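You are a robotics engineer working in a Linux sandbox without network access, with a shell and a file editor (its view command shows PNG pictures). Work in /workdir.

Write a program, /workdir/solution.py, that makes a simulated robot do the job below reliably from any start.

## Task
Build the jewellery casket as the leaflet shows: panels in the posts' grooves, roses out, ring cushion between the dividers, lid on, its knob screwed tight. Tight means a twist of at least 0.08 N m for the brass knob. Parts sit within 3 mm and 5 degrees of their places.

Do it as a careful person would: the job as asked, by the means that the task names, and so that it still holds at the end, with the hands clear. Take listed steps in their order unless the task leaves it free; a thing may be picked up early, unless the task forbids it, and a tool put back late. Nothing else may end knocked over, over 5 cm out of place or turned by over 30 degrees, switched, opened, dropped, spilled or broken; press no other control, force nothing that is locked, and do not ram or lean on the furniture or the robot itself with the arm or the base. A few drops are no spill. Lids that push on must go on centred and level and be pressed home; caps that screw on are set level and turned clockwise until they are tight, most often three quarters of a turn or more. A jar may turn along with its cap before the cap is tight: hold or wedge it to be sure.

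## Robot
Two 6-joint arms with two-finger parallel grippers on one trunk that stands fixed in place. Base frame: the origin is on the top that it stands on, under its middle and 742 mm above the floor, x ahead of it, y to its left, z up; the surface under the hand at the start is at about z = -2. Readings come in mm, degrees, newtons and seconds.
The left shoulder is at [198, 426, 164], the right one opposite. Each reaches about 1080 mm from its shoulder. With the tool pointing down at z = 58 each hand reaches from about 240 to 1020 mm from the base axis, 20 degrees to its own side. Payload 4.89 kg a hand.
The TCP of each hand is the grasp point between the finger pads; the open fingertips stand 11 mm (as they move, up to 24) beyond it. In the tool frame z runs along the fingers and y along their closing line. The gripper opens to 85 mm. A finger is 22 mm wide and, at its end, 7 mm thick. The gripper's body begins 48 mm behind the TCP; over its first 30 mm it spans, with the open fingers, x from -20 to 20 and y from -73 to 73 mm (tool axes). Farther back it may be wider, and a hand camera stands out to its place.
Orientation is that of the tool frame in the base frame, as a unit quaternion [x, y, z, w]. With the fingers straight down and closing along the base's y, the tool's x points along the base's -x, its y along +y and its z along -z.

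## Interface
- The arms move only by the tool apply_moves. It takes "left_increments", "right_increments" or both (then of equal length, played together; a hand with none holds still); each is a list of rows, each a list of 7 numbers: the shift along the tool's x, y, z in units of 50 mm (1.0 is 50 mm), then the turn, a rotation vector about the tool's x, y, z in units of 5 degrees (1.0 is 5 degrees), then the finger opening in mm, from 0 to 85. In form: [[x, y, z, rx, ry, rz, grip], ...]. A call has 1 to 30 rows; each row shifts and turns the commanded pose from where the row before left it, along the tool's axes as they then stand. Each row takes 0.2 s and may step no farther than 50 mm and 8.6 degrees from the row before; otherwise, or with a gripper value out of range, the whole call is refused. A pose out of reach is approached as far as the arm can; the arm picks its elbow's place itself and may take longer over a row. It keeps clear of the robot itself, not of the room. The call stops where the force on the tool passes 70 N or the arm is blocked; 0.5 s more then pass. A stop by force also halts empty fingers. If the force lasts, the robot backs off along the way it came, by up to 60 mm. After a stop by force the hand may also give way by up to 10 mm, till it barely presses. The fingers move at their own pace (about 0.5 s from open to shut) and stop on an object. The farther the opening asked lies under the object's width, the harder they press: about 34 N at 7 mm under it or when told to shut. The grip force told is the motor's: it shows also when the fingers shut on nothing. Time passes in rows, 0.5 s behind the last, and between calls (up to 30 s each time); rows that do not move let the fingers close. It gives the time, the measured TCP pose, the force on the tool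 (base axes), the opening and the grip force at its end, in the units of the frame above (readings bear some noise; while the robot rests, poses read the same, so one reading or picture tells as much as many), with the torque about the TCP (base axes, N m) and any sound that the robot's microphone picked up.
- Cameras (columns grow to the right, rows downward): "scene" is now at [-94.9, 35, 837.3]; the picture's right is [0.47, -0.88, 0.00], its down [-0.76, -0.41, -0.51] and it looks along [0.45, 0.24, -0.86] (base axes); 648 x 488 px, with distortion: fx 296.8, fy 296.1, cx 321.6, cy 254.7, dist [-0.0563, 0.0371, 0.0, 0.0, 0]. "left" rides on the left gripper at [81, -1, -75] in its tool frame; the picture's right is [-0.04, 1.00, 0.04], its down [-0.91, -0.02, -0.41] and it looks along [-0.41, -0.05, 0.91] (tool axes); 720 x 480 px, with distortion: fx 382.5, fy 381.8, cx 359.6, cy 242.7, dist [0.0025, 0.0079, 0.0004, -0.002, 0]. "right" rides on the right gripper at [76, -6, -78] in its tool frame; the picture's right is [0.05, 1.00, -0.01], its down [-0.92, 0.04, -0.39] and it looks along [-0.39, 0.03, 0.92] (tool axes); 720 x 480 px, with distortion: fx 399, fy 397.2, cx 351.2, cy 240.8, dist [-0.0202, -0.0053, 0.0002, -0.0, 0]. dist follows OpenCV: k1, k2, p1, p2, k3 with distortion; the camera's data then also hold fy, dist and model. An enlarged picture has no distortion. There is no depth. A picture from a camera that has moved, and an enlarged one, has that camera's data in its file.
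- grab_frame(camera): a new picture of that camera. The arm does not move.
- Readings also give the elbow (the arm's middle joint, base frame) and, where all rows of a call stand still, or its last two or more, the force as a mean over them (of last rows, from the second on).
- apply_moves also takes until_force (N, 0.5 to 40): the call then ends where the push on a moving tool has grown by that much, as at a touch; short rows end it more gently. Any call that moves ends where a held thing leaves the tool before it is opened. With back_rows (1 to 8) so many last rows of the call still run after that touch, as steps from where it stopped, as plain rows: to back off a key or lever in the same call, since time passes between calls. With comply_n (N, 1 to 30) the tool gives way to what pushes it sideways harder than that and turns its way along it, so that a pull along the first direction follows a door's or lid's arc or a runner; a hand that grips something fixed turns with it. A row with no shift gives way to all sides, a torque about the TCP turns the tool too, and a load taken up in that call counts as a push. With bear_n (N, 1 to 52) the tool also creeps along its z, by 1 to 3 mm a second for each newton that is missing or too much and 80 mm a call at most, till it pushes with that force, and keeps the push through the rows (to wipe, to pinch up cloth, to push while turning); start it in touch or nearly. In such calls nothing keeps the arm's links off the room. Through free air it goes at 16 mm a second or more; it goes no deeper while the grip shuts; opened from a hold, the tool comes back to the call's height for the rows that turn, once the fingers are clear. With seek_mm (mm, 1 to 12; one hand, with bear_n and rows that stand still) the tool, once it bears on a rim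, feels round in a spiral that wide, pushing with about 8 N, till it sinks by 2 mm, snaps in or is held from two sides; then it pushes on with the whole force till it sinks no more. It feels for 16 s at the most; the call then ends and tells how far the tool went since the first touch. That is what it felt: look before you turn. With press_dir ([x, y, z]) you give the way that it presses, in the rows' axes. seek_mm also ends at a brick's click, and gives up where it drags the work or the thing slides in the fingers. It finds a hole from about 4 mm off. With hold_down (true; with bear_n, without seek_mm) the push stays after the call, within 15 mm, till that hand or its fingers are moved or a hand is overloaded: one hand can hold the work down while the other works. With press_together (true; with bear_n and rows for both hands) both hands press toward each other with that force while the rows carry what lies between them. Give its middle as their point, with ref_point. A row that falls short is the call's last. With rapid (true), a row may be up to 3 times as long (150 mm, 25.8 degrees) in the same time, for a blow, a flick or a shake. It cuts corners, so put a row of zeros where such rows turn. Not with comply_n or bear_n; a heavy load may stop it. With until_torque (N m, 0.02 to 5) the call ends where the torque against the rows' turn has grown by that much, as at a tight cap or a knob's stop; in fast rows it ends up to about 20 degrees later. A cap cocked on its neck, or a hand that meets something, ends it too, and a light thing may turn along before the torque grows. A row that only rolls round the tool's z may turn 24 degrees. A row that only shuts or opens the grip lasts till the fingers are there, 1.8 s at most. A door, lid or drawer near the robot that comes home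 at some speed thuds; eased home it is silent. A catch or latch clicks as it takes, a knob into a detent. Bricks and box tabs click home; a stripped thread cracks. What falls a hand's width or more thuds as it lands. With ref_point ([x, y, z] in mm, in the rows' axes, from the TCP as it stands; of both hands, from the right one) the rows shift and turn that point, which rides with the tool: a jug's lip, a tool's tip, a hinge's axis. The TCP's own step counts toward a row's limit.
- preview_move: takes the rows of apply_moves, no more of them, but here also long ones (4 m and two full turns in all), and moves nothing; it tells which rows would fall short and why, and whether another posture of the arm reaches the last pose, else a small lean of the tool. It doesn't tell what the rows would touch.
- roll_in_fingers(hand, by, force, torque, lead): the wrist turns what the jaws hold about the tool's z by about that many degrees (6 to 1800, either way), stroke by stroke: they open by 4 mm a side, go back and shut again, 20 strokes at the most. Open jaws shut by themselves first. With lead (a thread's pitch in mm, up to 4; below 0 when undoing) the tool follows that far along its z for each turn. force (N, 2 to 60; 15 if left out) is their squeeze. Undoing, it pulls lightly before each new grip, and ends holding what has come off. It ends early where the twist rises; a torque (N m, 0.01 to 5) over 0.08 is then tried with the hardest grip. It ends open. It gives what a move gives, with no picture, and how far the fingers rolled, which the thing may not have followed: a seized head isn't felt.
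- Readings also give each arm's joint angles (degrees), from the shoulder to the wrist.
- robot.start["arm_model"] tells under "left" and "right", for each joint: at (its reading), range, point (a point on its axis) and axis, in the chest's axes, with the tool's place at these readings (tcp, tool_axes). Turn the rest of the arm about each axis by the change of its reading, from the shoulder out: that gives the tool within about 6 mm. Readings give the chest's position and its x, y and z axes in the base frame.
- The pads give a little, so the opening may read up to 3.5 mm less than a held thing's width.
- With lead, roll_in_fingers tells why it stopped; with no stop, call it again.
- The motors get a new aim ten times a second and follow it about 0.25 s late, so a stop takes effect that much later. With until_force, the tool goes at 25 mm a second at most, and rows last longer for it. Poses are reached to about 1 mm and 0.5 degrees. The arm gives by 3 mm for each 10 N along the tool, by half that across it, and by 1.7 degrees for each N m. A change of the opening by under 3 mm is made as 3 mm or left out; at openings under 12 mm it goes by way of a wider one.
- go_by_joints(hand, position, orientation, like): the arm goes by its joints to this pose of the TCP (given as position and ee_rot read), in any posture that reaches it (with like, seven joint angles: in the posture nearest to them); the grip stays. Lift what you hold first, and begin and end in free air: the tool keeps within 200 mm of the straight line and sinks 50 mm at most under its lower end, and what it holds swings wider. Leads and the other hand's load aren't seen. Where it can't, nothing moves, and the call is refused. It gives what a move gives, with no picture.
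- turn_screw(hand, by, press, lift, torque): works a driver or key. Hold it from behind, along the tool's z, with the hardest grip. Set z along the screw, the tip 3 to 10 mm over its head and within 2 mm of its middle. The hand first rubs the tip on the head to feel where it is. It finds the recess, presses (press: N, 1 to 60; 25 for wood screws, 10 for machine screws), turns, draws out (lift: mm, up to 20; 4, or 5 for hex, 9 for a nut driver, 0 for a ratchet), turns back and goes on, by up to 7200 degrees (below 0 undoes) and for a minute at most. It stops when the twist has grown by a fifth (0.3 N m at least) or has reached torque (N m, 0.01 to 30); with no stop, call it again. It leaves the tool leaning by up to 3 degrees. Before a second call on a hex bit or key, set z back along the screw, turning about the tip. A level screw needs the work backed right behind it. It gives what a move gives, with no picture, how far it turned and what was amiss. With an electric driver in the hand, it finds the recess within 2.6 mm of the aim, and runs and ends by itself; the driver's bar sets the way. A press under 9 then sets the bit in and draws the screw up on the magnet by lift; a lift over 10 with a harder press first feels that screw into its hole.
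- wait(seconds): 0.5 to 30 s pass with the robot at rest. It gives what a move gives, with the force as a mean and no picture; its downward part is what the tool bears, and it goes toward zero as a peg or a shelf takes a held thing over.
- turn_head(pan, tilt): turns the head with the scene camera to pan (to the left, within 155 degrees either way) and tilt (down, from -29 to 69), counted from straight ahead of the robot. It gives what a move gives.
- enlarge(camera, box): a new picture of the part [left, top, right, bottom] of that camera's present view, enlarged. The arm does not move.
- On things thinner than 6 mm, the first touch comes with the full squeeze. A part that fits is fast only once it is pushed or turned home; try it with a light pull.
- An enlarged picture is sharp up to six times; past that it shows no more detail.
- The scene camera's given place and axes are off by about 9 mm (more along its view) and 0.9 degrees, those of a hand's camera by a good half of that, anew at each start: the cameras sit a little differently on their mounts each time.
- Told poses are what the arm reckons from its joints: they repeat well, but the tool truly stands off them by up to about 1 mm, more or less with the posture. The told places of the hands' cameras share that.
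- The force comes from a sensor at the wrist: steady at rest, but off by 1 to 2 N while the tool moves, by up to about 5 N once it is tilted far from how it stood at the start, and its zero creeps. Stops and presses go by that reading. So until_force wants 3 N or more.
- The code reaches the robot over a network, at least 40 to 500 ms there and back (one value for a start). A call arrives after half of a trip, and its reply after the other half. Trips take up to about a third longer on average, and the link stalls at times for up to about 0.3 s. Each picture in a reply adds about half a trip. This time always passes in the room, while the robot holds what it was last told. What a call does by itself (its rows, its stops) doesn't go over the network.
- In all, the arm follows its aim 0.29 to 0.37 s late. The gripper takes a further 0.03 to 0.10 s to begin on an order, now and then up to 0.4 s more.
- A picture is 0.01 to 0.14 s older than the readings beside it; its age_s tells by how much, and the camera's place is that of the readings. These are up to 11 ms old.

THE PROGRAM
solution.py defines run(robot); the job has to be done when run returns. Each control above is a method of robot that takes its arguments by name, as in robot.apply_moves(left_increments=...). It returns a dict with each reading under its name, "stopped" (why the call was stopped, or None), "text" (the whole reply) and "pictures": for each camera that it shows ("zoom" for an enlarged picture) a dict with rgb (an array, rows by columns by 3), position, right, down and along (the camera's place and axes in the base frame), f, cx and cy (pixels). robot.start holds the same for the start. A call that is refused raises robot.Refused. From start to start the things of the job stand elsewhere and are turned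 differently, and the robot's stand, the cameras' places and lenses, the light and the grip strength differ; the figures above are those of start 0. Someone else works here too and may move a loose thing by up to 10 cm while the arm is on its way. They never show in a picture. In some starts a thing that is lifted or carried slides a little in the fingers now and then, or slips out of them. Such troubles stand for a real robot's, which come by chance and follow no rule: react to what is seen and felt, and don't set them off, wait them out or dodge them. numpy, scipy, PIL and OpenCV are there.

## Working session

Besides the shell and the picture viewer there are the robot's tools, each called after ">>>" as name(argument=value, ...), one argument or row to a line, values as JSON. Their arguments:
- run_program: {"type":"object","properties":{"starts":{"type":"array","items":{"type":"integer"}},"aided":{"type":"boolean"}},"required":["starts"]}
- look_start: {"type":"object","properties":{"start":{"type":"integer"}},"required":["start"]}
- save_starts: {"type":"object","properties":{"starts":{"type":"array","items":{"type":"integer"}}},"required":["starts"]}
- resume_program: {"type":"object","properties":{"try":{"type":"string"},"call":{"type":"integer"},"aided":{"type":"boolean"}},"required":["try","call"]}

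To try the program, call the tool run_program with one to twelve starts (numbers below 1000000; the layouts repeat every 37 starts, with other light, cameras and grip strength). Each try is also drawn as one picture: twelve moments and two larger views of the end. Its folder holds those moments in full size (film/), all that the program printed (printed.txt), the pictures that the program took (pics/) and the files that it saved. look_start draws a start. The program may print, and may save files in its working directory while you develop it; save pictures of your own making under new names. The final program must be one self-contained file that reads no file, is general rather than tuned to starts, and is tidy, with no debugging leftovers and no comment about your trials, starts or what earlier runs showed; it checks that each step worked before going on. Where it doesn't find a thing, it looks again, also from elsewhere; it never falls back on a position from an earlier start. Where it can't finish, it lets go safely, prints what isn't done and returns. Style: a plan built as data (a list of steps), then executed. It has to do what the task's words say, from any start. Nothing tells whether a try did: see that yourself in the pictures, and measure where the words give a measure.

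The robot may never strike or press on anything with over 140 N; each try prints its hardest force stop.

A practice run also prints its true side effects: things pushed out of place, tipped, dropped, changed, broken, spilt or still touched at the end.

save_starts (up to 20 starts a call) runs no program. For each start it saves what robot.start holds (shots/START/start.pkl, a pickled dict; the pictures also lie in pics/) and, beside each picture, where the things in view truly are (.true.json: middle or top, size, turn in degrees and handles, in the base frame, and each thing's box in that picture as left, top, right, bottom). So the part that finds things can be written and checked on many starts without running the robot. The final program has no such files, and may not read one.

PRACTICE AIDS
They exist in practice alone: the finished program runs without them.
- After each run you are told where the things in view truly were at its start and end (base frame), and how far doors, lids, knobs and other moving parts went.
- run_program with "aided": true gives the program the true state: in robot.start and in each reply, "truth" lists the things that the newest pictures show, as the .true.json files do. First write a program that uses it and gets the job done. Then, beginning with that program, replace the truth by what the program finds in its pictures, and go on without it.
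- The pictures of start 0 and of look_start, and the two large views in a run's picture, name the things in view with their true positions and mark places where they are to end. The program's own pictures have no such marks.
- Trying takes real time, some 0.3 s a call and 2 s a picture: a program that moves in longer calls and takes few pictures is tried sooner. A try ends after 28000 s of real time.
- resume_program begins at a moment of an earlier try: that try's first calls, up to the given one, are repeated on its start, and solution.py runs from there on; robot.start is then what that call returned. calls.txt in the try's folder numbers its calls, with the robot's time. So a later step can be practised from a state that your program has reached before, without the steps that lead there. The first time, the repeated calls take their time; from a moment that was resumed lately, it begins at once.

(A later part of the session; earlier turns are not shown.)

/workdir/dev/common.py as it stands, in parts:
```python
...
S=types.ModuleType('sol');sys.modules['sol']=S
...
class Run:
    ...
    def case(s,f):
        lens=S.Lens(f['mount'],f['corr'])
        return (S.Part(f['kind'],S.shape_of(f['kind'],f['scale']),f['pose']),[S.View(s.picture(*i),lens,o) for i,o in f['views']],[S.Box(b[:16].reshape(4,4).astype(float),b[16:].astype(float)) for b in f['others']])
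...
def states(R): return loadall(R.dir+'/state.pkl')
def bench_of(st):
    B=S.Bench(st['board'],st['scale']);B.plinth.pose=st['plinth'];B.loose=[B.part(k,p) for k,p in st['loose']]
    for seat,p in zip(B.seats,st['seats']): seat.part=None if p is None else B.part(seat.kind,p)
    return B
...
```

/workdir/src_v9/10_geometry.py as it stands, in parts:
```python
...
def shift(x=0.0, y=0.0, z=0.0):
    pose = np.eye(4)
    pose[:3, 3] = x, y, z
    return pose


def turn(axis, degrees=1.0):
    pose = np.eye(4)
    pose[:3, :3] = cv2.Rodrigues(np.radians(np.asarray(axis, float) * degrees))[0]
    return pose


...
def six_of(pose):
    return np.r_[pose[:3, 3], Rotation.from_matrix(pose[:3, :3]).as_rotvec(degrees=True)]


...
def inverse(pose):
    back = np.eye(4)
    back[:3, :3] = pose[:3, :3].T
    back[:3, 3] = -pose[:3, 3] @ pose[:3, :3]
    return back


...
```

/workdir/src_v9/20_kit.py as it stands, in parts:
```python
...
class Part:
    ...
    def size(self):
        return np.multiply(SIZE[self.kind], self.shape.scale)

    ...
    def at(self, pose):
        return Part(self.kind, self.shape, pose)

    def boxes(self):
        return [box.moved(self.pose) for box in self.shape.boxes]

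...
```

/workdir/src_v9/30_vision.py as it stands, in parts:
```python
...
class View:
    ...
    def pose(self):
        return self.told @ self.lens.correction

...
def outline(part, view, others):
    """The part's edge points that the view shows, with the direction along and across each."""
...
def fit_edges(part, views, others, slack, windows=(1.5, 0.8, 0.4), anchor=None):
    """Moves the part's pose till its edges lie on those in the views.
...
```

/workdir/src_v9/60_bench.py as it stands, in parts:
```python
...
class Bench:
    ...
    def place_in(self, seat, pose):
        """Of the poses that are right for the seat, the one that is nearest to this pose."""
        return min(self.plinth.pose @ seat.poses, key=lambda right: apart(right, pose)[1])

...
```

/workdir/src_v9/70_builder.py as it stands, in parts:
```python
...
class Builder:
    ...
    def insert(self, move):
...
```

View /workdir/view/a.png

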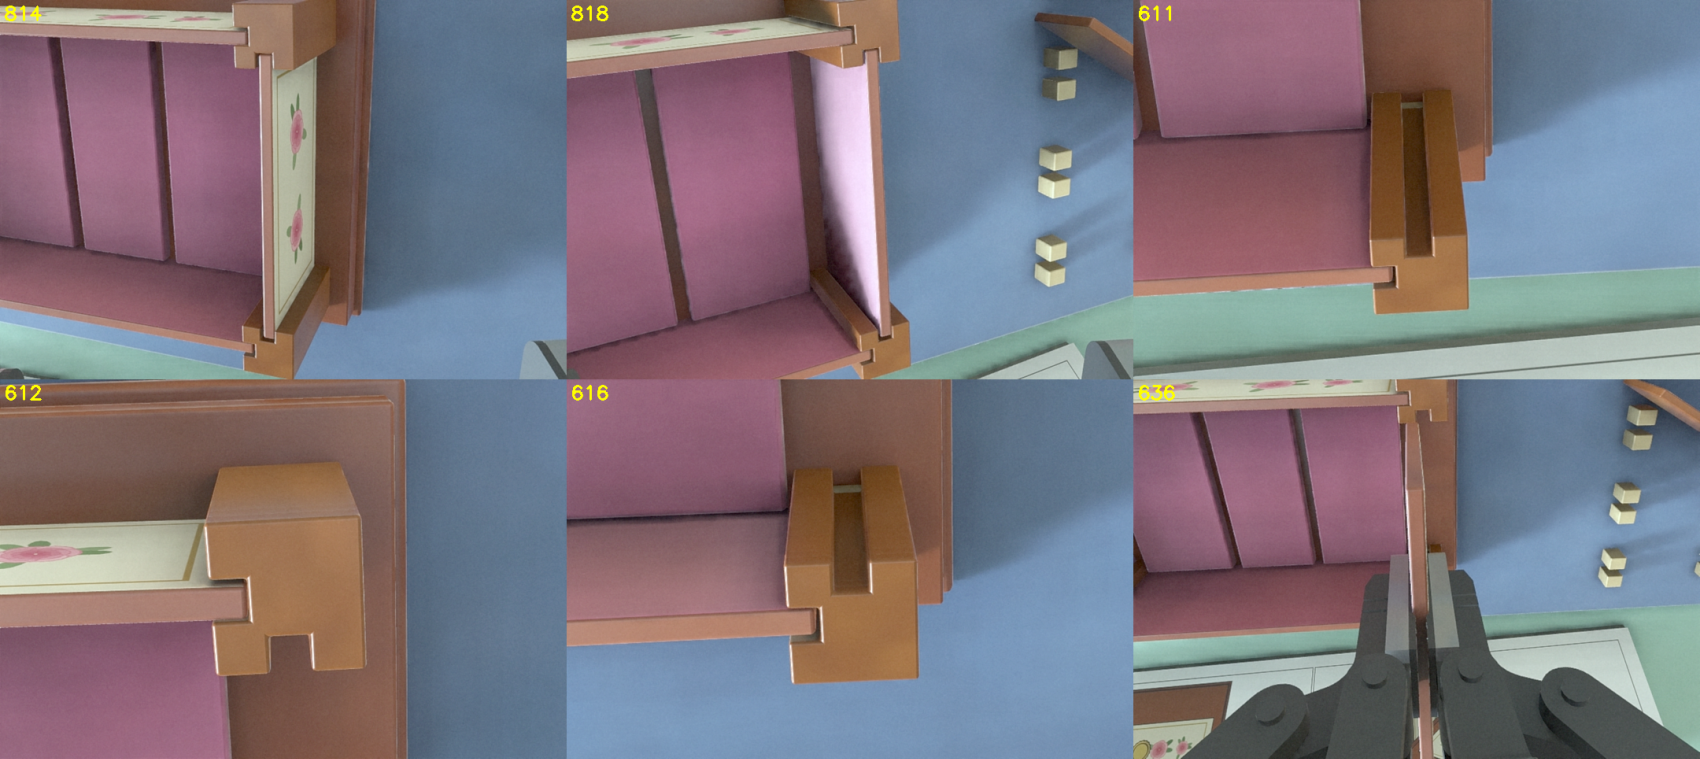

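```bash
cd /workdir && ls runs/032_start235 runs/032_start235/film && cat src/70_builder.py
```

```text
runs/032_start235:
calls.txt
film
film.png
fits.pkl
log.txt
pics
printed.txt
rec.pkl
solution.py
state.pkl

runs/032_start235/film:
00_0s.png
01_57s.png
02_106s.png
03_156s.png
04_246s.png
05_388s.png
06_606s.png
07_789s.png
08_978s.png
09_1145s.png
10_1409s.png
11_1700s.png
# ---------------------------------------------------------------------------- the work

OVERVIEWS = ((30, 30, 135), (30, 30, 180), (0, -80, 100), (130, 130, 135), (150, -100, 160))
CALIBRATION_VIEWS = (    # yaw, pitch and roll of the tool, distance, and the aim point on the lid
    (0, 0, 0, 290, 0, 0), (0, 12, 0, 300, -115, 0), (0, 12, 0, 300, 90, -50), (0, 0, 0, 190, 0, 0),
    (0, 24, 0, 230, 0, 0), (0, -15, 0, 240, 0, 0), (0, 10, 22, 235, 0, 0), (0, 10, -22, 235, 0, 0),
    (-60, 0, 0, 225, 0, 0), (-120, 0, 0, 250, 0, 0), (60, 0, 0, 225, 0, 0), (120, 0, 0, 250, 0, 0))
SURVEY_VIEWS = (    # places over the board from which the camera looks straight down
    [(220, y) for y in (60, -40, -130)] + [(80, y) for y in (-130, -40, 60)]
    + [(-80, y) for y in (60, -40, -150)] + [(-225, y) for y in range(-160, 91, 50)])
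PECKS = 14
TIGHT, PITCH = 0.14, 0.8    # the knob's torque in N m, and its thread
STROKE, SPELLS = 260, 18    # the knob is turned in spells of so many degrees
MEETING = np.array([480.0, 0.0, 300.0])    # where one hand passes a part to the other
SLIDE = 8.0    # how far a part may have slid out of the fingers unseen


class Builder:
    """Does the plan's steps with the left arm; the right one only helps to stand up fallen parts."""

    def __init__(self, robot):
        self.robot = robot
        self.left, self.right = Arm(robot, "left"), Arm(robot, "right")
        self.arm = self.left    # the arm at work
        self.troubles = 0
        self.bench = None
        self.held = None    # the part in the fingers
        self.hold = None    # its pose in the tool's frame
        self.grasp = None   # how it was taken
        self.origin = None  # where it was taken from

    # -- moving about

    def way_to(self, goal):
        """A path up, across and down to the goal, as low as is safe; None if there is none."""
        arm, bench = self.arm, self.bench
        points = hand_points(round(max(arm.opening, arm.asked)))
        if self.held:
            skin = self.held.at(self.hold).hull().skin(8)
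            points = np.vstack([points, skin, skin + SLIDE * Z])
        obstacles = []
        if bench:
            obstacles = [part.hull() for part in bench.parts(self.held)] + bench.fittings + bench.surroundings
        step, twist = (20.0, 4.0) if self.held else (40.0, 8.0)
        for height in max(arm.aim[2, 3], goal[2, 3]) + np.arange(0, 200, 15):
            start, end = (raised(pose, height - pose[2, 3]) for pose in (arm.aim, goal))
            if all(clearance(carry(pose, points), obstacles) > 9 for pose in [start] + arm.arc(start, end, 14.0, 7.0)):
                path = line(arm.aim, start, step) + arm.arc(start, end, step, twist) + line(end, goal, step)
                if arm.can_follow(path):
                    return path
        return None

    def travel(self, goal):
        if not (path := self.way_to(goal)):
            raise Trouble("the hand finds no free way")
        self.arm.fly(path)

    def look_at(self, point, yaw, distance, pitch=0.0, roll=0.0):
        """A picture of the point from about this side and distance."""
        arm = self.arm
        tool = pointing_down((0, 0, 0), yaw) @ turn(Y, pitch) @ turn(X, roll)
        outward = unit(np.cross(Z, point - arm.shoulder))
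        obstacles = self.bench.boxes() + self.bench.surroundings if self.bench else []
        for farther, lean, swing in itertools.product((0, 50, 100), (0, 10, 20), (0, 25, -25)):
            leaning = turn(outward, lean) @ turn(Z, swing) @ tool
            pose = shift(*point - carry(leaning @ arm.lens.mount, Z * (distance + farther))) @ leaning
            free = arm.reaches(pose) and clearance(carry(pose, hand_points(round(arm.asked))), obstacles) > 12
            if free and (path := self.way_to(pose)):
                arm.fly(path)
                return arm.look()
        raise Trouble("the camera cannot be brought there")

    def close_up(self, view, part):
        return self.arm.zoom(view, part.hull().grown(3.0).corners())

    # -- getting to know the bench

    def park_right_arm(self):
        self.arm = self.left
        self.right.park()

    def find_bench(self):
        """Finds the work board and the plinth on it, unless they are known."""
        if self.bench:
            return
        board, lid = self.overview()
        self.bench = Bench(board, lid.shape.scale)
        self.bench.loose = [lid]
        try:
            lid = self.calibrate_camera(lid)
            board = self.locate_plinth(raised(board, (lid.pose - board)[2, 3] - LID_REST + 2), lid.shape.scale)
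        finally:
            self.bench = None
        self.bench = Bench(board, lid.shape.scale)

    def overview(self):
        """Roughly, the plinth's pose and the lid, seen from high above where the head faces."""
        arm, head = self.arm, self.robot.start["pictures"]["scene"]
        gaze = np.array(head["position"]) - np.multiply(head["along"], head["position"][2] / head["along"][2])
        arm.asked, scale = 0.0, 0.97
        for x, y, yaw in np.roll(OVERVIEWS, -self.troubles, 0):
            middle = find_board(self.look_at(gaze + (x, y, 0), yaw, 560, pitch=24))
            if middle is None:
                continue
            if carry(inverse(middle), arm.shoulder)[1] > 0:
                middle = middle @ turn(Z, 180)
            views = [self.look_at(carry(middle, (x, 130, 0)), heading(-middle[:3, 1]), 480, 24) for x in (0, 120)]
            plinth = find_plinth(Chart(middle, (380, 330), 2.0), views, scale)
            if plinth is None:
                continue
            known = Part("plinth", shape_of("plinth", scale), plinth).boxes()
            lid = find_lid(Chart(raised(plinth, LID_REST), (820, 480), 3.0), views, scale, known)
            if lid is not None:
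                log("board", P(plinth), P(lid))  #DEV
                return plinth, Part("lid", shape_of("lid", scale), lid)
        raise Trouble("the plinth and the lid are not to be seen")

    def calibrate_camera(self, lid):
        """Finds the camera's true place on the hand from the lid's inlay; gives the lid in its true size."""
        board, sightings = self.bench.board, []
        for yaw, pitch, roll, distance, x, y in CALIBRATION_VIEWS:
            view = self.look_at(lid.top + board[:3, :2] @ (x, y), self.bench.front + yaw, distance, pitch, roll)
            if sighting := sight_inlay(lid, view):
                sightings.append(sighting)
        if len(sightings) < len(CALIBRATION_VIEWS) - 2 - self.troubles:
            raise Trouble("the lid's inlay was lost from view")
        correction, pose, scale, skew, errors = calibrate(self.arm, lid, sightings)
        log("calibration", six_of(correction), P(pose), scale, skew, errors)  #DEV
        if errors.mean() > 0.6 + self.troubles / 5:
            raise Trouble("the pictures of the lid do not agree")
        self.arm.lens.correction = correction
        self.arm.skew += skew
        return Part("lid", shape_of("lid", scale), pose)

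    def locate_plinth(self, near, scale):
        views = [self.look_at(carry(near, DECK * Z), self.bench.front + yaw, 250, 10) for yaw in (70, 0, -70)]
        plinth = Part("plinth", shape_of("plinth", scale), find_plinth(Chart(near, (340, 300)), views, scale))
        if plinth.pose is None:
            raise Trouble("the plinth was lost from view")
        fits = [fit_edges(plinth.at(raised(plinth.pose, z)), views, (), (4, 4, 6, 0.02, 0.02, 3), (3.0, 1.5, 0.8, 0.4))
                for z in (-3, 0, 3)]
        fit = max(fits)
        log("plinth", P(fit.pose), [round(f.score, 2) for f in fits], fit.worst, fit.pose[2, 3] - near[2, 3])  #DEV
        if fit.score < 0.4:
            raise Trouble("the plinth cannot be measured")
        return fit.pose

    def survey(self):
        """Looks the whole board over: first for the parts where they were, then for the missing ones."""
        bench, self.arm.asked = self.bench, 0.0
        aside = (0, 20, -20)[self.troubles % 3]
        views = [self.look_at(carry(bench.board, (x + aside, y + aside, 0)), bench.front, 280, 24)
                 for x, y in SURVEY_VIEWS]
        checkpoint(self, "survey", views)  #DEV
        bench.update(views)
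        log("survey", [part.kind for part in bench.loose])  #DEV

    def measure(self, part, views, slack, windows=(2.5, 1.2, 0.6, 0.3), least=0.35):
        """The part's pose by these views."""
        fit = fit_edges(part, views, self.bench.boxes(part), slack, windows)
        log("measure", part.kind, "%.2f %.2f" % (fit.score, fit.worst), six_of(inverse(part.pose) @ fit.pose), P(fit.pose))  #DEV
        if fit.worst < least and fit.score < least + 0.3:
            raise Trouble(f"the {part.kind} is not where it was thought to be")
        return fit.pose

    # -- taking and leaving

    def reach_for(self, part, tool):
        if self.arm.feel(tool, 4.0, 2.5) and apart(self.arm.pose, tool)[0] > 2:
            raise Trouble(f"the fingers met something on their way to the {part.kind}")

    def pick(self, part, grasp):
        arm = self.arm
        arm.asked, self.grasp = max(60.0, grasp.opening), grasp
        tool = part.pose @ grasp.pose
        yaw = heading(tool[:3, 0]) + (90 if arm.roll(tool) > 0 else -90)
        views = [self.close_up(self.look_at(part.middle, yaw, 200), part)]
        self.travel(backed(tool, 60))
        views.append(self.close_up(arm.look(), part))
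        standing = part.tilt < 1.5 and abs(part.pose[2, 3] - self.bench.board[2, 3]) < 2
        if standing:
            part.pose = frame([*part.pose[:2, 3], self.bench.board[2, 3]], Z, part.pose[:3, 0])
        slack = (4, 4, 0.1, 0.1, 0.1, 8) if standing else ANY_WAY
        part.pose = self.measure(part, views, slack, least=0.1)
        if not part.fallen and self.bench.set_facing(part, views):
            raise Trouble(f"the {part.kind} faces another way than it seemed to")
        part.pose = self.measure(part, views[1:], np.minimum(slack, 0.4), (0.8, 0.4, 0.3))
        tool = part.pose @ grasp.pose
        arm.asked = grasp.opening
        self.bench.missed.append(tool)
        arm.glide(backed(tool, 40), 10.0)
        arm.settle(backed(tool, 32), lambda pose: length((pose - backed(tool, 32))[:2, 3]) / 0.7)
        self.reach_for(part, tool)
        self.bench.missed.pop()
        if not arm.clasp(grasp.width):
            raise Trouble(f"the fingers did not close on the {part.kind}")
        squared = six_of(inverse(arm.pose) @ tool) * (1, 0, 1, 0, 1, 0)
        self.origin = part.pose
        self.held, self.hold = part, motion(squared) @ inverse(grasp.pose)
        if arm.feel(raised(arm.pose, 16), 5.0, 1.5):
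            self.work_loose()

    def work_loose(self):
        """Frees the held part from a holder in which it is wedged, by rocking it under a light pull."""
        arm, part = self.arm, self.held
        askew = wrapped(4 * heading((inverse(self.bench.board) @ part.pose)[:3, 0])) / 4
        if part.kind == "post" and not part.fallen and abs(askew) < 15:
            arm.twist(part.middle, -askew, 0.25)
            if not arm.feel(raised(arm.pose, 16), 5.0, 1.5):
                return
        rocking = [self.hold @ turn((1.5, 2.0, 0), side) @ inverse(self.hold) for side in (1, 1, 0, -1, -1, 0)]
        for _ in range(16):
            pull = raised(arm.pose, 2.8)
            arm.follow([pull @ rock for rock in 2 * rocking] + [pull] * 2)
            log("rocked", (arm.pose @ self.hold - self.origin)[:3, 3], arm.force)  #DEV
            if not arm.feel(raised(arm.pose, 16), 5.0, 1.5):
                raise Trouble(f"the {part.kind} was wedged and has to be gripped anew")
        self.let_go()
        raise Trouble(f"the {part.kind} is stuck")

    def check_hold(self, slack, windows):
        """Measures how the part lies in the fingers."""
        part, view = self.held, self.arm.look()
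        part.pose = trued(view.tool @ self.hold)
        views = [view if part.kind == "lid" else self.close_up(view, part)]
        part.pose = self.measure(part, views, slack, windows, 0.5 if part.kind in BOARDS + ("post",) else 0.2)
        self.hold = trued(inverse(view.tool) @ part.pose)
        log("hold", six_of(self.hold @ self.grasp.pose))  #DEV

    def set_down(self, goal):
        arm, tool = self.arm, goal @ inverse(self.hold)
        self.travel(raised(tool, 25))
        if not arm.feel(raised(tool, 10), 4.0, 2.5) and not arm.feel(raised(tool, -8), 3.5, 0.7):
            raise Trouble(f"nothing bears the {self.held.kind}")
        self.held.pose = goal
        self.let_go()

    def put_aside(self, move):
        """Puts a part on a free spot of the board, where it can be gripped anew."""
        log("ASIDE", move.part.kind, P(move.part.pose), "pitch", move.grasp.pitch, "cost %.1f" % move.cost, P(move.goal))  #DEV
        self.pick(move.part, move.grasp)
        self.set_down(move.goal)

    def hand_over(self, part, grasp):
        """Holds a part that lay flat upright in the air, where the right hand takes it from above
        and stands it on the board. Tells whether there is a way to do so with this grasp."""
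        giver, taker, bench = self.left, self.right, self.bench
        outward = heading(MEETING - giver.shoulder) - heading(grasp.pose[:3, 2])
        shown = part.at(shift(*MEETING) @ turn(Z, outward))
        hand = [box.grown(1.0).moved(shown.pose @ grasp.pose) for box in HAND_BOXES + finger_boxes(grasp.opening)]
        move = best_of(taker, bench.moves_aside(taker, shown, bench.picks(taker, shown, hand)))
        if not move or not giver.reaches(shown.pose @ grasp.pose):
            return False
        log("HAND OVER", part.kind, P(part.pose), six_of(grasp.pose), six_of(move.grasp.pose), P(move.goal))  #DEV
        self.pick(part, grasp)
        self.travel(shown.pose @ inverse(self.hold))
        tool, taker.asked = shown.pose @ move.grasp.pose, move.grasp.opening
        taker.fly(taker.arc(taker.aim, raised(tool, 100), 40.0, 8.0))
        taker.glide(raised(tool, 35), 10.0)
        if taker.feel(tool, 4.0, 2.5) or not taker.clasp(move.grasp.width):
            taker.grip(move.grasp.opening)
            taker.park()
            raise Trouble(f"the right hand did not get the {part.kind}")
        giver.grip(grasp.opening)
        self.arm, self.grasp, self.hold, self.origin = taker, move.grasp, inverse(move.grasp.pose), move.goal
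        giver.glide(giver.aim @ shift(z=-60), 10.0)
        giver.park()
        self.set_down(move.goal)
        self.park_right_arm()
        return True

    def rescue(self, part):
        """Stands a fallen part up, or lays it out for that; tells whether there is a way to."""
        arm, bench = self.arm, self.bench
        checkpoint(self, "rescue " + part.kind)  #DEV
        if part.kind in ("post", "knob"):
            move = bench.way_up(arm, part)
        else:
            grasps = bench.picks(arm, part)
            move = best_of(arm, bench.moves_aside(arm, part, grasps))
            if grasps and not move:
                arm.park()
                return any(self.hand_over(part, grasp) for grasp in grasps[:8] if arm.can_reach(part.pose @ grasp.pose))
        if move:
            self.put_aside(move)
        return bool(move)

    def stand_up(self):
        """Stands up the parts that lie or lean, the uppermost first, as far as there is room to."""
        bench = self.bench
        for _ in bench.seats:
            fallen = sorted((part for part in bench.loose if part.fallen), key=lambda part: -part.middle[2])
            if not (part := next(filter(self.rescue, fallen), None)):
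                return
            bench.forget(part)
            self.survey()

    def let_go(self):
        arm = self.arm
        arm.grip(max(self.grasp.width + 9, arm.opening))
        log("opened", arm.opening, arm.force)  #DEV
        self.held = self.grasp = None
        arm.rise(45, 8.0)

    # -- putting in

    def sight_seat(self, move):
        """Measures the seat's guides with the hand turned as it will be with the part."""
        arm, bench, part = self.arm, self.bench, move.part
        guides = list(dict.fromkeys(guide for _, _, guide, _ in bench.contacts(move)))
        views = {guide: [] for guide in guides}
        tool = raised(move.goal @ move.grasp.pose, 110 if part.kind == "lid" else JOINTS[part.kind].above)
        arm.asked = WIDE_OPEN
        for back in (0, 70):
            self.travel(shift(*-back * unit(tool[:2, 0])) @ tool)
            view = arm.look()
            for guide in guides:
                if guide is bench.plinth:
                    views[guide] += [view, self.close_up(view, part.at(move.goal))]
                elif len(outline(guide, view, bench.boxes(guide))[0]) > 25:
                    views[guide].append(self.close_up(view, guide) if guide.kind == "post" else view)
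        if bench.plinth in guides:
            bench.move_casket(self.measure(bench.plinth, views.pop(bench.plinth), LEVEL, (1.5, 0.8, 0.4), 0.25))
        for guide in filter(views.get, views):
            guide.pose = self.measure(guide, views[guide], SEATED, (1.5, 0.8, 0.4, 0.3), 0.25)
        move.goal = bench.fitting_pose(move)

    def aim_part(self, pose):
        """Brings the held part to rest closely over the spot of this pose."""
        part = self.held
        corners = np.c_[SQUARE * part.size[:2] / 2, np.zeros(4)]
        tolerance = np.maximum(0.55 * np.array(JOINTS[part.kind].play), 0.25)

        def miss(tool):
            return np.abs((carry(inverse(pose) @ tool @ self.hold, corners) - corners)[:, :2] / tolerance).max()

        self.arm.settle(pose @ inverse(self.hold), miss)

    def gauge(self, pose):
        """Stands the held part on the flat at this pose, to feel how far it has slid in the fingers."""
        arm, tool = self.arm, pose @ inverse(self.hold)
        arm.glide(raised(tool, 15), 5.0)
        if not arm.feel(raised(tool, -4), 3.0, 0.7):
            raise Trouble(f"nothing bears the {self.held.kind}")
        slid = (arm.pose - tool)[2, 3] + 0.5
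        log("gauge", slid)  #DEV
        if slid > 1.2 or self.held.kind == "knob":
            self.hold = inverse(tool) @ raised(pose, -slid)
        arm.rise(12, 6.0)

    def enter(self, goal):
        """Pecks at the seat's mouth till the part's foot is in; gives the goal as it was felt."""
        arm, part = self.arm, self.held
        joint, span = JOINTS[part.kind], part.size[0]
        entry = joint.entry * self.bench.scale
        ends = {"long panel": (1, -1), "short panel": (1, -1), "divider": (1,)}.get(part.kind, (0,))
        corners, mouth = np.outer(ends, X) * span / 2, Mouth(joint.play, len(ends))
        for _ in range(PECKS):
            along, first, last = mouth.best()
            felt = goal @ shift(along, (first + last) / 2) @ turn(Z, np.degrees((first - last) / span))
            tipped = raised(felt, entry) @ turn(Y, np.degrees(joint.lead / span))
            self.aim_part(raised(tipped, joint.lead / 2 + 2.5))
            unloaded = arm.force[2]
            deep = raised(tipped, ends[-1] * joint.lead / 2 - 3.2) @ inverse(self.hold)
            stopped = arm.feel(deep, joint.touch, 0.4)
            if not stopped and arm.force[2] - unloaded > 1.8 and joint.lead:
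                raise Trouble(f"the {part.kind} has turned in the fingers")
            feet = carry(inverse(raised(goal, entry)) @ arm.pose @ self.hold, corners) - corners
            log("PECK", np.array([along, first, last]), stopped, *feet)  #DEV
            for foot, (x, y, z) in enumerate(feet, 1):
                entered = z < (-1.6 if part.kind == "knob" else -2.0) or not stopped
                mouth.learn(foot, x, y, entered)
                if not entered:
                    break
            else:
                return felt
            arm.feel(raised(tipped, joint.lead / 2 + 2.5) @ inverse(self.hold), 10.0, 2.5)
        raise Trouble(f"the {part.kind} does not find its seat")

    def sink(self, pose, step):
        """Lowers the held part to this pose, past slight catches."""
        for force in (3.0, 3.5, 4.5, 6.0):
            if not self.arm.feel(pose @ inverse(self.hold), force, step):
                return
        raise Trouble(f"the {self.held.kind} jams on its way down")

    def insert(self, move):
        arm, part = self.arm, move.part
        joint = JOINTS[part.kind]
        entry = joint.entry * self.bench.scale
        self.travel(raised(move.goal @ inverse(self.hold), joint.above))
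        if part.kind in ("cushion", "lid"):
            self.check_hold((1, 1, 3, 0.4, 0.4, 0.5), (4.0, 2.0, 1.0, 0.5, 0.3))
        if joint.above > entry + 30:
            self.aim_part(raised(move.goal, joint.above))
            self.sink(raised(move.goal, entry + 15), 1.5)
        if part.kind not in ("cushion", "lid"):
            self.gauge(raised(move.goal, entry) @ shift(y=-4.5))
            slack = (1.5, 0.3, 0.05, 0.03, 0.05, 0.03) if part.kind in BOARDS else (1, 1, 0.1, 0.4, 0.4, 0.5)
            self.check_hold(slack, (1.5, 0.8, 0.4, 0.3))
        goal = part.pose = self.enter(move.goal)
        if part.kind == "knob":
            return
        if part.kind == "cushion":
            return self.sink(raised(goal, 9.5), 1.2)
        if part.kind in PANELS:
            self.sink(raised(goal, entry - 14), 1.0)
        if entry > 10:
            self.sink(raised(goal, 4), 2.0)
        for force in (5.0, 7.0, 9.0):
            arm.feel(raised(goal, -4) @ inverse(self.hold), force, 0.8)
            left = (arm.pose @ self.hold - goal)[2, 3]
            log("home? left %.2f" % left, arm.opening)  #DEV
            if left < 2.0:
                return
        if left > min(entry / 2, SLIDE):
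            raise Trouble(f"the {part.kind} does not go home")

    def press_home(self, part, force):
        """Presses on the middle of the part with the shut fingers."""
        arm = self.arm
        arm.grip(0)
        tool = frame(part.top + Z * tip_reach(0), -Z, arm.pose[:3, 0])
        home = self.bench.place_in(self.bench.seat_under(part), part.pose)
        self.travel(raised(tool, 35))
        arm.glide(raised(tool, 16), 10.0)
        arm.feel(raised(tool, (home - part.pose)[2, 3] - 3), force, 1.0)
        part.pose = raised(part.pose, (arm.pose - tool)[2, 3])
        log("pressed, left %.2f" % (arm.pose - tool)[2, 3])  #DEV
        arm.rise(45, 8.0)

    def look_over(self, part):
        """Measures the part from both sides where it has been left."""
        self.arm.asked = WIDE_OPEN
        yaw = heading(self.arm.pose[:3, 0])
        if part.kind in BOARDS:
            yaw += wrapped(2 * (heading(part.pose[:3, 0]) - yaw)) / 2
        views, close_ups = [], []
        for roll in (20, -20):
            views.append(self.look_at(part.middle, yaw, 210, 5, roll))
            close_ups.append(self.close_up(views[-1], part))
        part.pose = self.measure(part, close_ups, (3, 3, 1, 2, 1, 4), least=0.3)
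        self.bench.set_facing(part, close_ups)
        if part.kind not in ("lid", "knob"):
            self.bench.track(views, [self.bench.plinth.pose], (2.0, 1.0, 0.5))

    def install(self, kind):
        """Fills all the seats of this kind."""
        arm, bench = self.arm, self.bench
        while bench.free_seats(kind):
            checkpoint(self, kind)  #DEV
            parts = [part for part in bench.loose if part.kind == kind and not part.fallen]
            if not parts:
                raise Trouble(f"no {kind} stands ready")
            if part := next(filter(bench.seat_under, parts), None):
                self.travel(raised(arm.neutral(part.top, -Z), 70))
                self.look_over(part)
                if not bench.book(part) and bench.seat_under(part):
                    self.press_home(part, 8.0)
                    self.look_over(part)
                if bench.book(part):
                    continue
            move = bench.plan(arm, [part] if part else parts)
            log("MOVE", kind, P(move.part.pose), "pitch", move.grasp.pitch, "cost %.1f" % move.cost, P(move.goal), bool(move.seat))  #DEV
            if not move.seat:
                self.put_aside(move)
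                continue
            self.sight_seat(move)
            self.pick(move.part, move.grasp)
            self.insert(move)
            if kind == "knob":
                move.part.pose, self.held = arm.pose @ self.hold, None
                arm.screw(STROKE, TIGHT, PITCH)
            self.let_go()
            if kind == "cushion":
                self.press_home(move.part, 4.0)
            self.look_over(move.part)
            if not bench.book(move.part):
                raise Trouble(f"the {kind} does not sit right")

    def tighten(self):
        """Screws the knob down, a few strokes at a time, and proves the torque by a slow last turn."""
        arm, (lid, knob) = self.arm, self.bench.placed("lid", "knob")
        self.grasp = next(grasps_of(knob))
        tool = arm.neutral(carry(knob.pose, self.grasp.pose[:3, 3]), -Z)
        gap = knob.pose[2, 3] - lid.top[2]
        arm.asked = self.grasp.opening
        self.travel(raised(tool, 45))
        self.reach_for(knob, tool)
        for spell in range(1, SPELLS):
            if arm.screw(STROKE, TIGHT, PITCH):
                break
            arm.glide(raised(tool, -min(spell * PITCH * STROKE / 360, gap)))
        tight = arm.clasp(self.grasp.width) and arm.twist(arm.pose[:3, 3], -40, TIGHT)
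        self.let_go()
        knob.pose = raised(knob.pose, -gap)
        self.look_over(knob)
        log("knob gap", gap, knob.pose[2, 3] - lid.top[2])  #DEV
        if not tight or knob.pose[2, 3] > lid.top[2] + 2:
            raise Trouble("the knob does not come tight")

    def free_hand(self):
        """Puts down what the hand still holds, and lifts the hand clear."""
        arm, bench, part = self.arm, self.bench, self.held
        if part and arm.clasp(self.grasp.width):
            try:
                caught = arm.feel(raised(arm.pose, JOINTS[part.kind].above), 6.0, 2.5)
                part.pose = arm.pose @ self.hold
                if not caught:
                    move = best_of(arm, bench.moves_aside(arm, part, [self.grasp]))
                    self.set_down(move.goal if move else self.origin)
            except Trouble:
                arm.feel(raised(arm.pose, bench.board[2, 3] - arm.pose[2, 3]), 3.0, 2.0)
        if self.grasp:
            self.let_go()

    def withdraw(self):
        self.travel(self.arm.neutral(self.bench.middle[:3, 3] + 300 * Z, -Z))

    def has_filled(self, kind=None):
        return bool(kind and self.bench and not self.bench.free_seats(kind))

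    def give_up(self):
        for action in (self.free_hand, self.withdraw) if self.bench else ():
            try:
                action()
            except (Trouble, ValueError, self.robot.Refused) as trouble:
                print(f"letting go: {trouble}")


PLAN = [
    ("free the hand", Builder.free_hand),
    ("park the right arm", Builder.park_right_arm),
    ("find the work board", Builder.find_bench),
    ("find the parts", Builder.survey),
    ("stand up what lies", Builder.stand_up),
    ("stand the posts in the plinth", Builder.install, "post"),
    ("slide the long panels into the grooves, roses out", Builder.install, "long panel"),
    ("slide the short panels into the grooves, roses out", Builder.install, "short panel"),
    ("stand the dividers in the lining", Builder.install, "divider"),
    ("lay the ring cushion between the dividers", Builder.install, "cushion"),
    ("put the lid on", Builder.install, "lid"),
    ("start the knob on its stud", Builder.install, "knob"),
    ("screw the knob tight", Builder.tighten),
    ("take the hand clear", Builder.withdraw),
]
TRIES = 8


def run(robot):
    """Goes through the plan; after a trouble it begins anew, and what is done is passed over."""
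    robot = Recorder(robot)  #DEV
    builder, tries, number = Builder(robot), [0] * len(PLAN), 0
    while number < len(PLAN):
        name, action, *arguments = PLAN[number]
        if skipped(builder, number, name): number += 1; continue  #DEV
        try:
            action(builder, *arguments)
            number += 1
        except (Trouble, ValueError, robot.Refused) as trouble:
            log("TROUBLE", trouble, _tb.format_exc() if isinstance(trouble, ValueError) else "")  #DEV
            print(f"{name}: {trouble}")
            builder.troubles += 1
            tries[number] += 1
            if tries[number] == TRIES:
                builder.give_up()
                print("Not done:", "; ".join(step[0] for step in PLAN[number:-1] if not builder.has_filled(*step[2:])))
                return
            number = 0
    print("The casket is built.")
```

```bash
cd /workdir && cat > /tmp/p.py <<'E'
import sys; sys.path.insert(0,'/workdir/dev')
from common import *
for name in ('032_start235','032_start239'):
    R=Run(name);sts=states(R)
    print(name)
    for f in R.fits:
        if not (f['tag']=='look_over.measure' and f['kind'] in('short panel','cushion') or f['tag']=='sight_seat.measure' and f['kind']=='short panel'): continue
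        n=f['views'][-1][0][0]
        st=next(s for s in sts if s['n']>=n);B=bench_of(st)
        part,views,oth=R.case(f)
        print(' ',f['tag'],f['kind'],n)
        for seat in B.seats:
            if seat.part is None or seat.kind not in('post','short panel','long panel'): continue
            p=seat.part
            if sum(len(S.outline(p,v,B.boxes(p))[0]) for v in views)<60: continue
            best=None
            for rx in(-4,0,4):
              for ry in ((-4,0,4) if p.kind=='post' else (0,)):
                piv=S.shift(z=13 if p.kind=='post' else 0)
                fit=S.fit_edges(p.at(p.pose@piv@S.turn((rx,ry,0))@S.inverse(piv)),views,B.boxes(p),(2,2,.7,3,3,3),(1.5,.8,.4,.3))
                if best is None or fit.score>best.score: best=fit
            home=B.place_in(seat,best.pose);m=S.shift(z=p.size[2]/2)
            print('    ',p.kind,'%.2f'%best.score,S.six_of(S.inverse(home@m)@best.pose@m))
E
python /tmp/p.py
```

```text
032_start235
  look_over.measure short panel 604
     post 0.91 [ 0.51 -1.02 -0.83 -0.06  0.16 -0.47]
     post 0.87 [ 0.03  0.81 -0.46  1.2   0.28 -1.39]
     long panel 0.91 [-0.53 -1.59 -0.65 -3.9   0.41  0.86]
     long panel 0.81 [ 0.92 -0.59 -0.55  0.26 -0.52 -0.14]
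     short panel 0.84 [-0.96 -0.89 -0.35 -1.66 -0.01 -0.08]
  look_over.measure short panel 818
     post 0.90 [-0.68 -0.44 -0.88  0.41  0.22 -0.66]
     post 0.91 [-0.68  0.54 -0.38  0.01  0.28  0.64]
     long panel 0.96 [-0.51 -1.13 -0.53 -3.64 -0.17  0.25]
     long panel 0.92 [ 0.91 -0.88 -0.34  0.22  0.09 -0.05]
     short panel 0.85 [ 0.24 -1.84 -0.42 -7.01  0.02 -0.06]
  look_over.measure cushion 964
     post 0.92 [ 0.22 -0.88 -0.38 -0.5  -0.34 -0.86]
     post 0.90 [-0.1  -1.39 -0.58 -1.86  0.01  0.58]
     post 0.91 [-0.22  0.28 -0.13 -0.19  0.2   1.41]
     post 0.89 [ 0.28  0.3  -0.13  0.05  0.73 -1.92]
     long panel 0.90 [-0.45  0.78 -0.43  0.14  0.04 -0.03]
     long panel 0.96 [ 0.46 -0.33 -0.38  1.54 -0.3  -0.15]
     short panel 0.94 [-0.23  0.88 -0.9  -0.23  0.25  0.23]
     short panel 0.96 [-1.29 -0.22 -0.16  0.19 -0.17 -0.14]
  sight_seat.measure short panel 976
  sight_seat.measure short panel 976
032_start239
  look_over.measure short panel 559
     post 0.89 [-0.34 -0.25 -0.49  0.1   0.05 -0.98]
     post 0.91 [-0.01 -0.33  0.38 -0.15  0.45 -0.36]
     long panel 0.97 [-0.46 -0.42 -0.57 -1.57 -2.08 -1.67]
     long panel 0.96 [ 0.54  0.4  -0.01  0.1  -0.45  0.06]
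     short panel 0.84 [-0.18 -3.08 -0.16 -7.21 -0.12  0.74]
  look_over.measure short panel 610
     post 0.91 [ 0.34 -0.03  0.24 -0.    0.5   0.36]
     post 0.89 [-0.89  0.11 -0.2  -0.3   0.55  0.41]
     long panel 0.97 [-0.5   0.16 -0.51  1.34  0.06  0.13]
     long panel 0.98 [-0.23  0.67 -0.22  0.37  0.01 -0.13]
     short panel 0.92 [ 0.87 -0.51 -0.08  0.12 -0.19  0.27]
  look_over.measure cushion 757
     post 0.86 [ 0.8  -0.25  0.08 -0.16 -0.42  0.07]
     post 0.92 [ 0.6   0.02  0.76 -0.29  0.03 -1.36]
     post 0.91 [ 0.19 -0.45  0.52 -0.26 -0.15 -1.6 ]
     post 0.95 [-0.11  0.27  0.36 -0.53  0.11  0.67]
     long panel 0.95 [-0.29 -1.39  0.12 -2.4   0.7   0.85]
     long panel 0.89 [ 0.11  0.38  0.03  0.15 -0.11 -0.18]
     short panel 0.94 [-0.28 -3.47  0.04 -8.88 -0.19  0.43]
     short panel 0.94 [ 0.61 -0.76 -0.11 -0.32  0.34  0.47]
  sight_seat.measure short panel 771
  sight_seat.measure short panel 768
```

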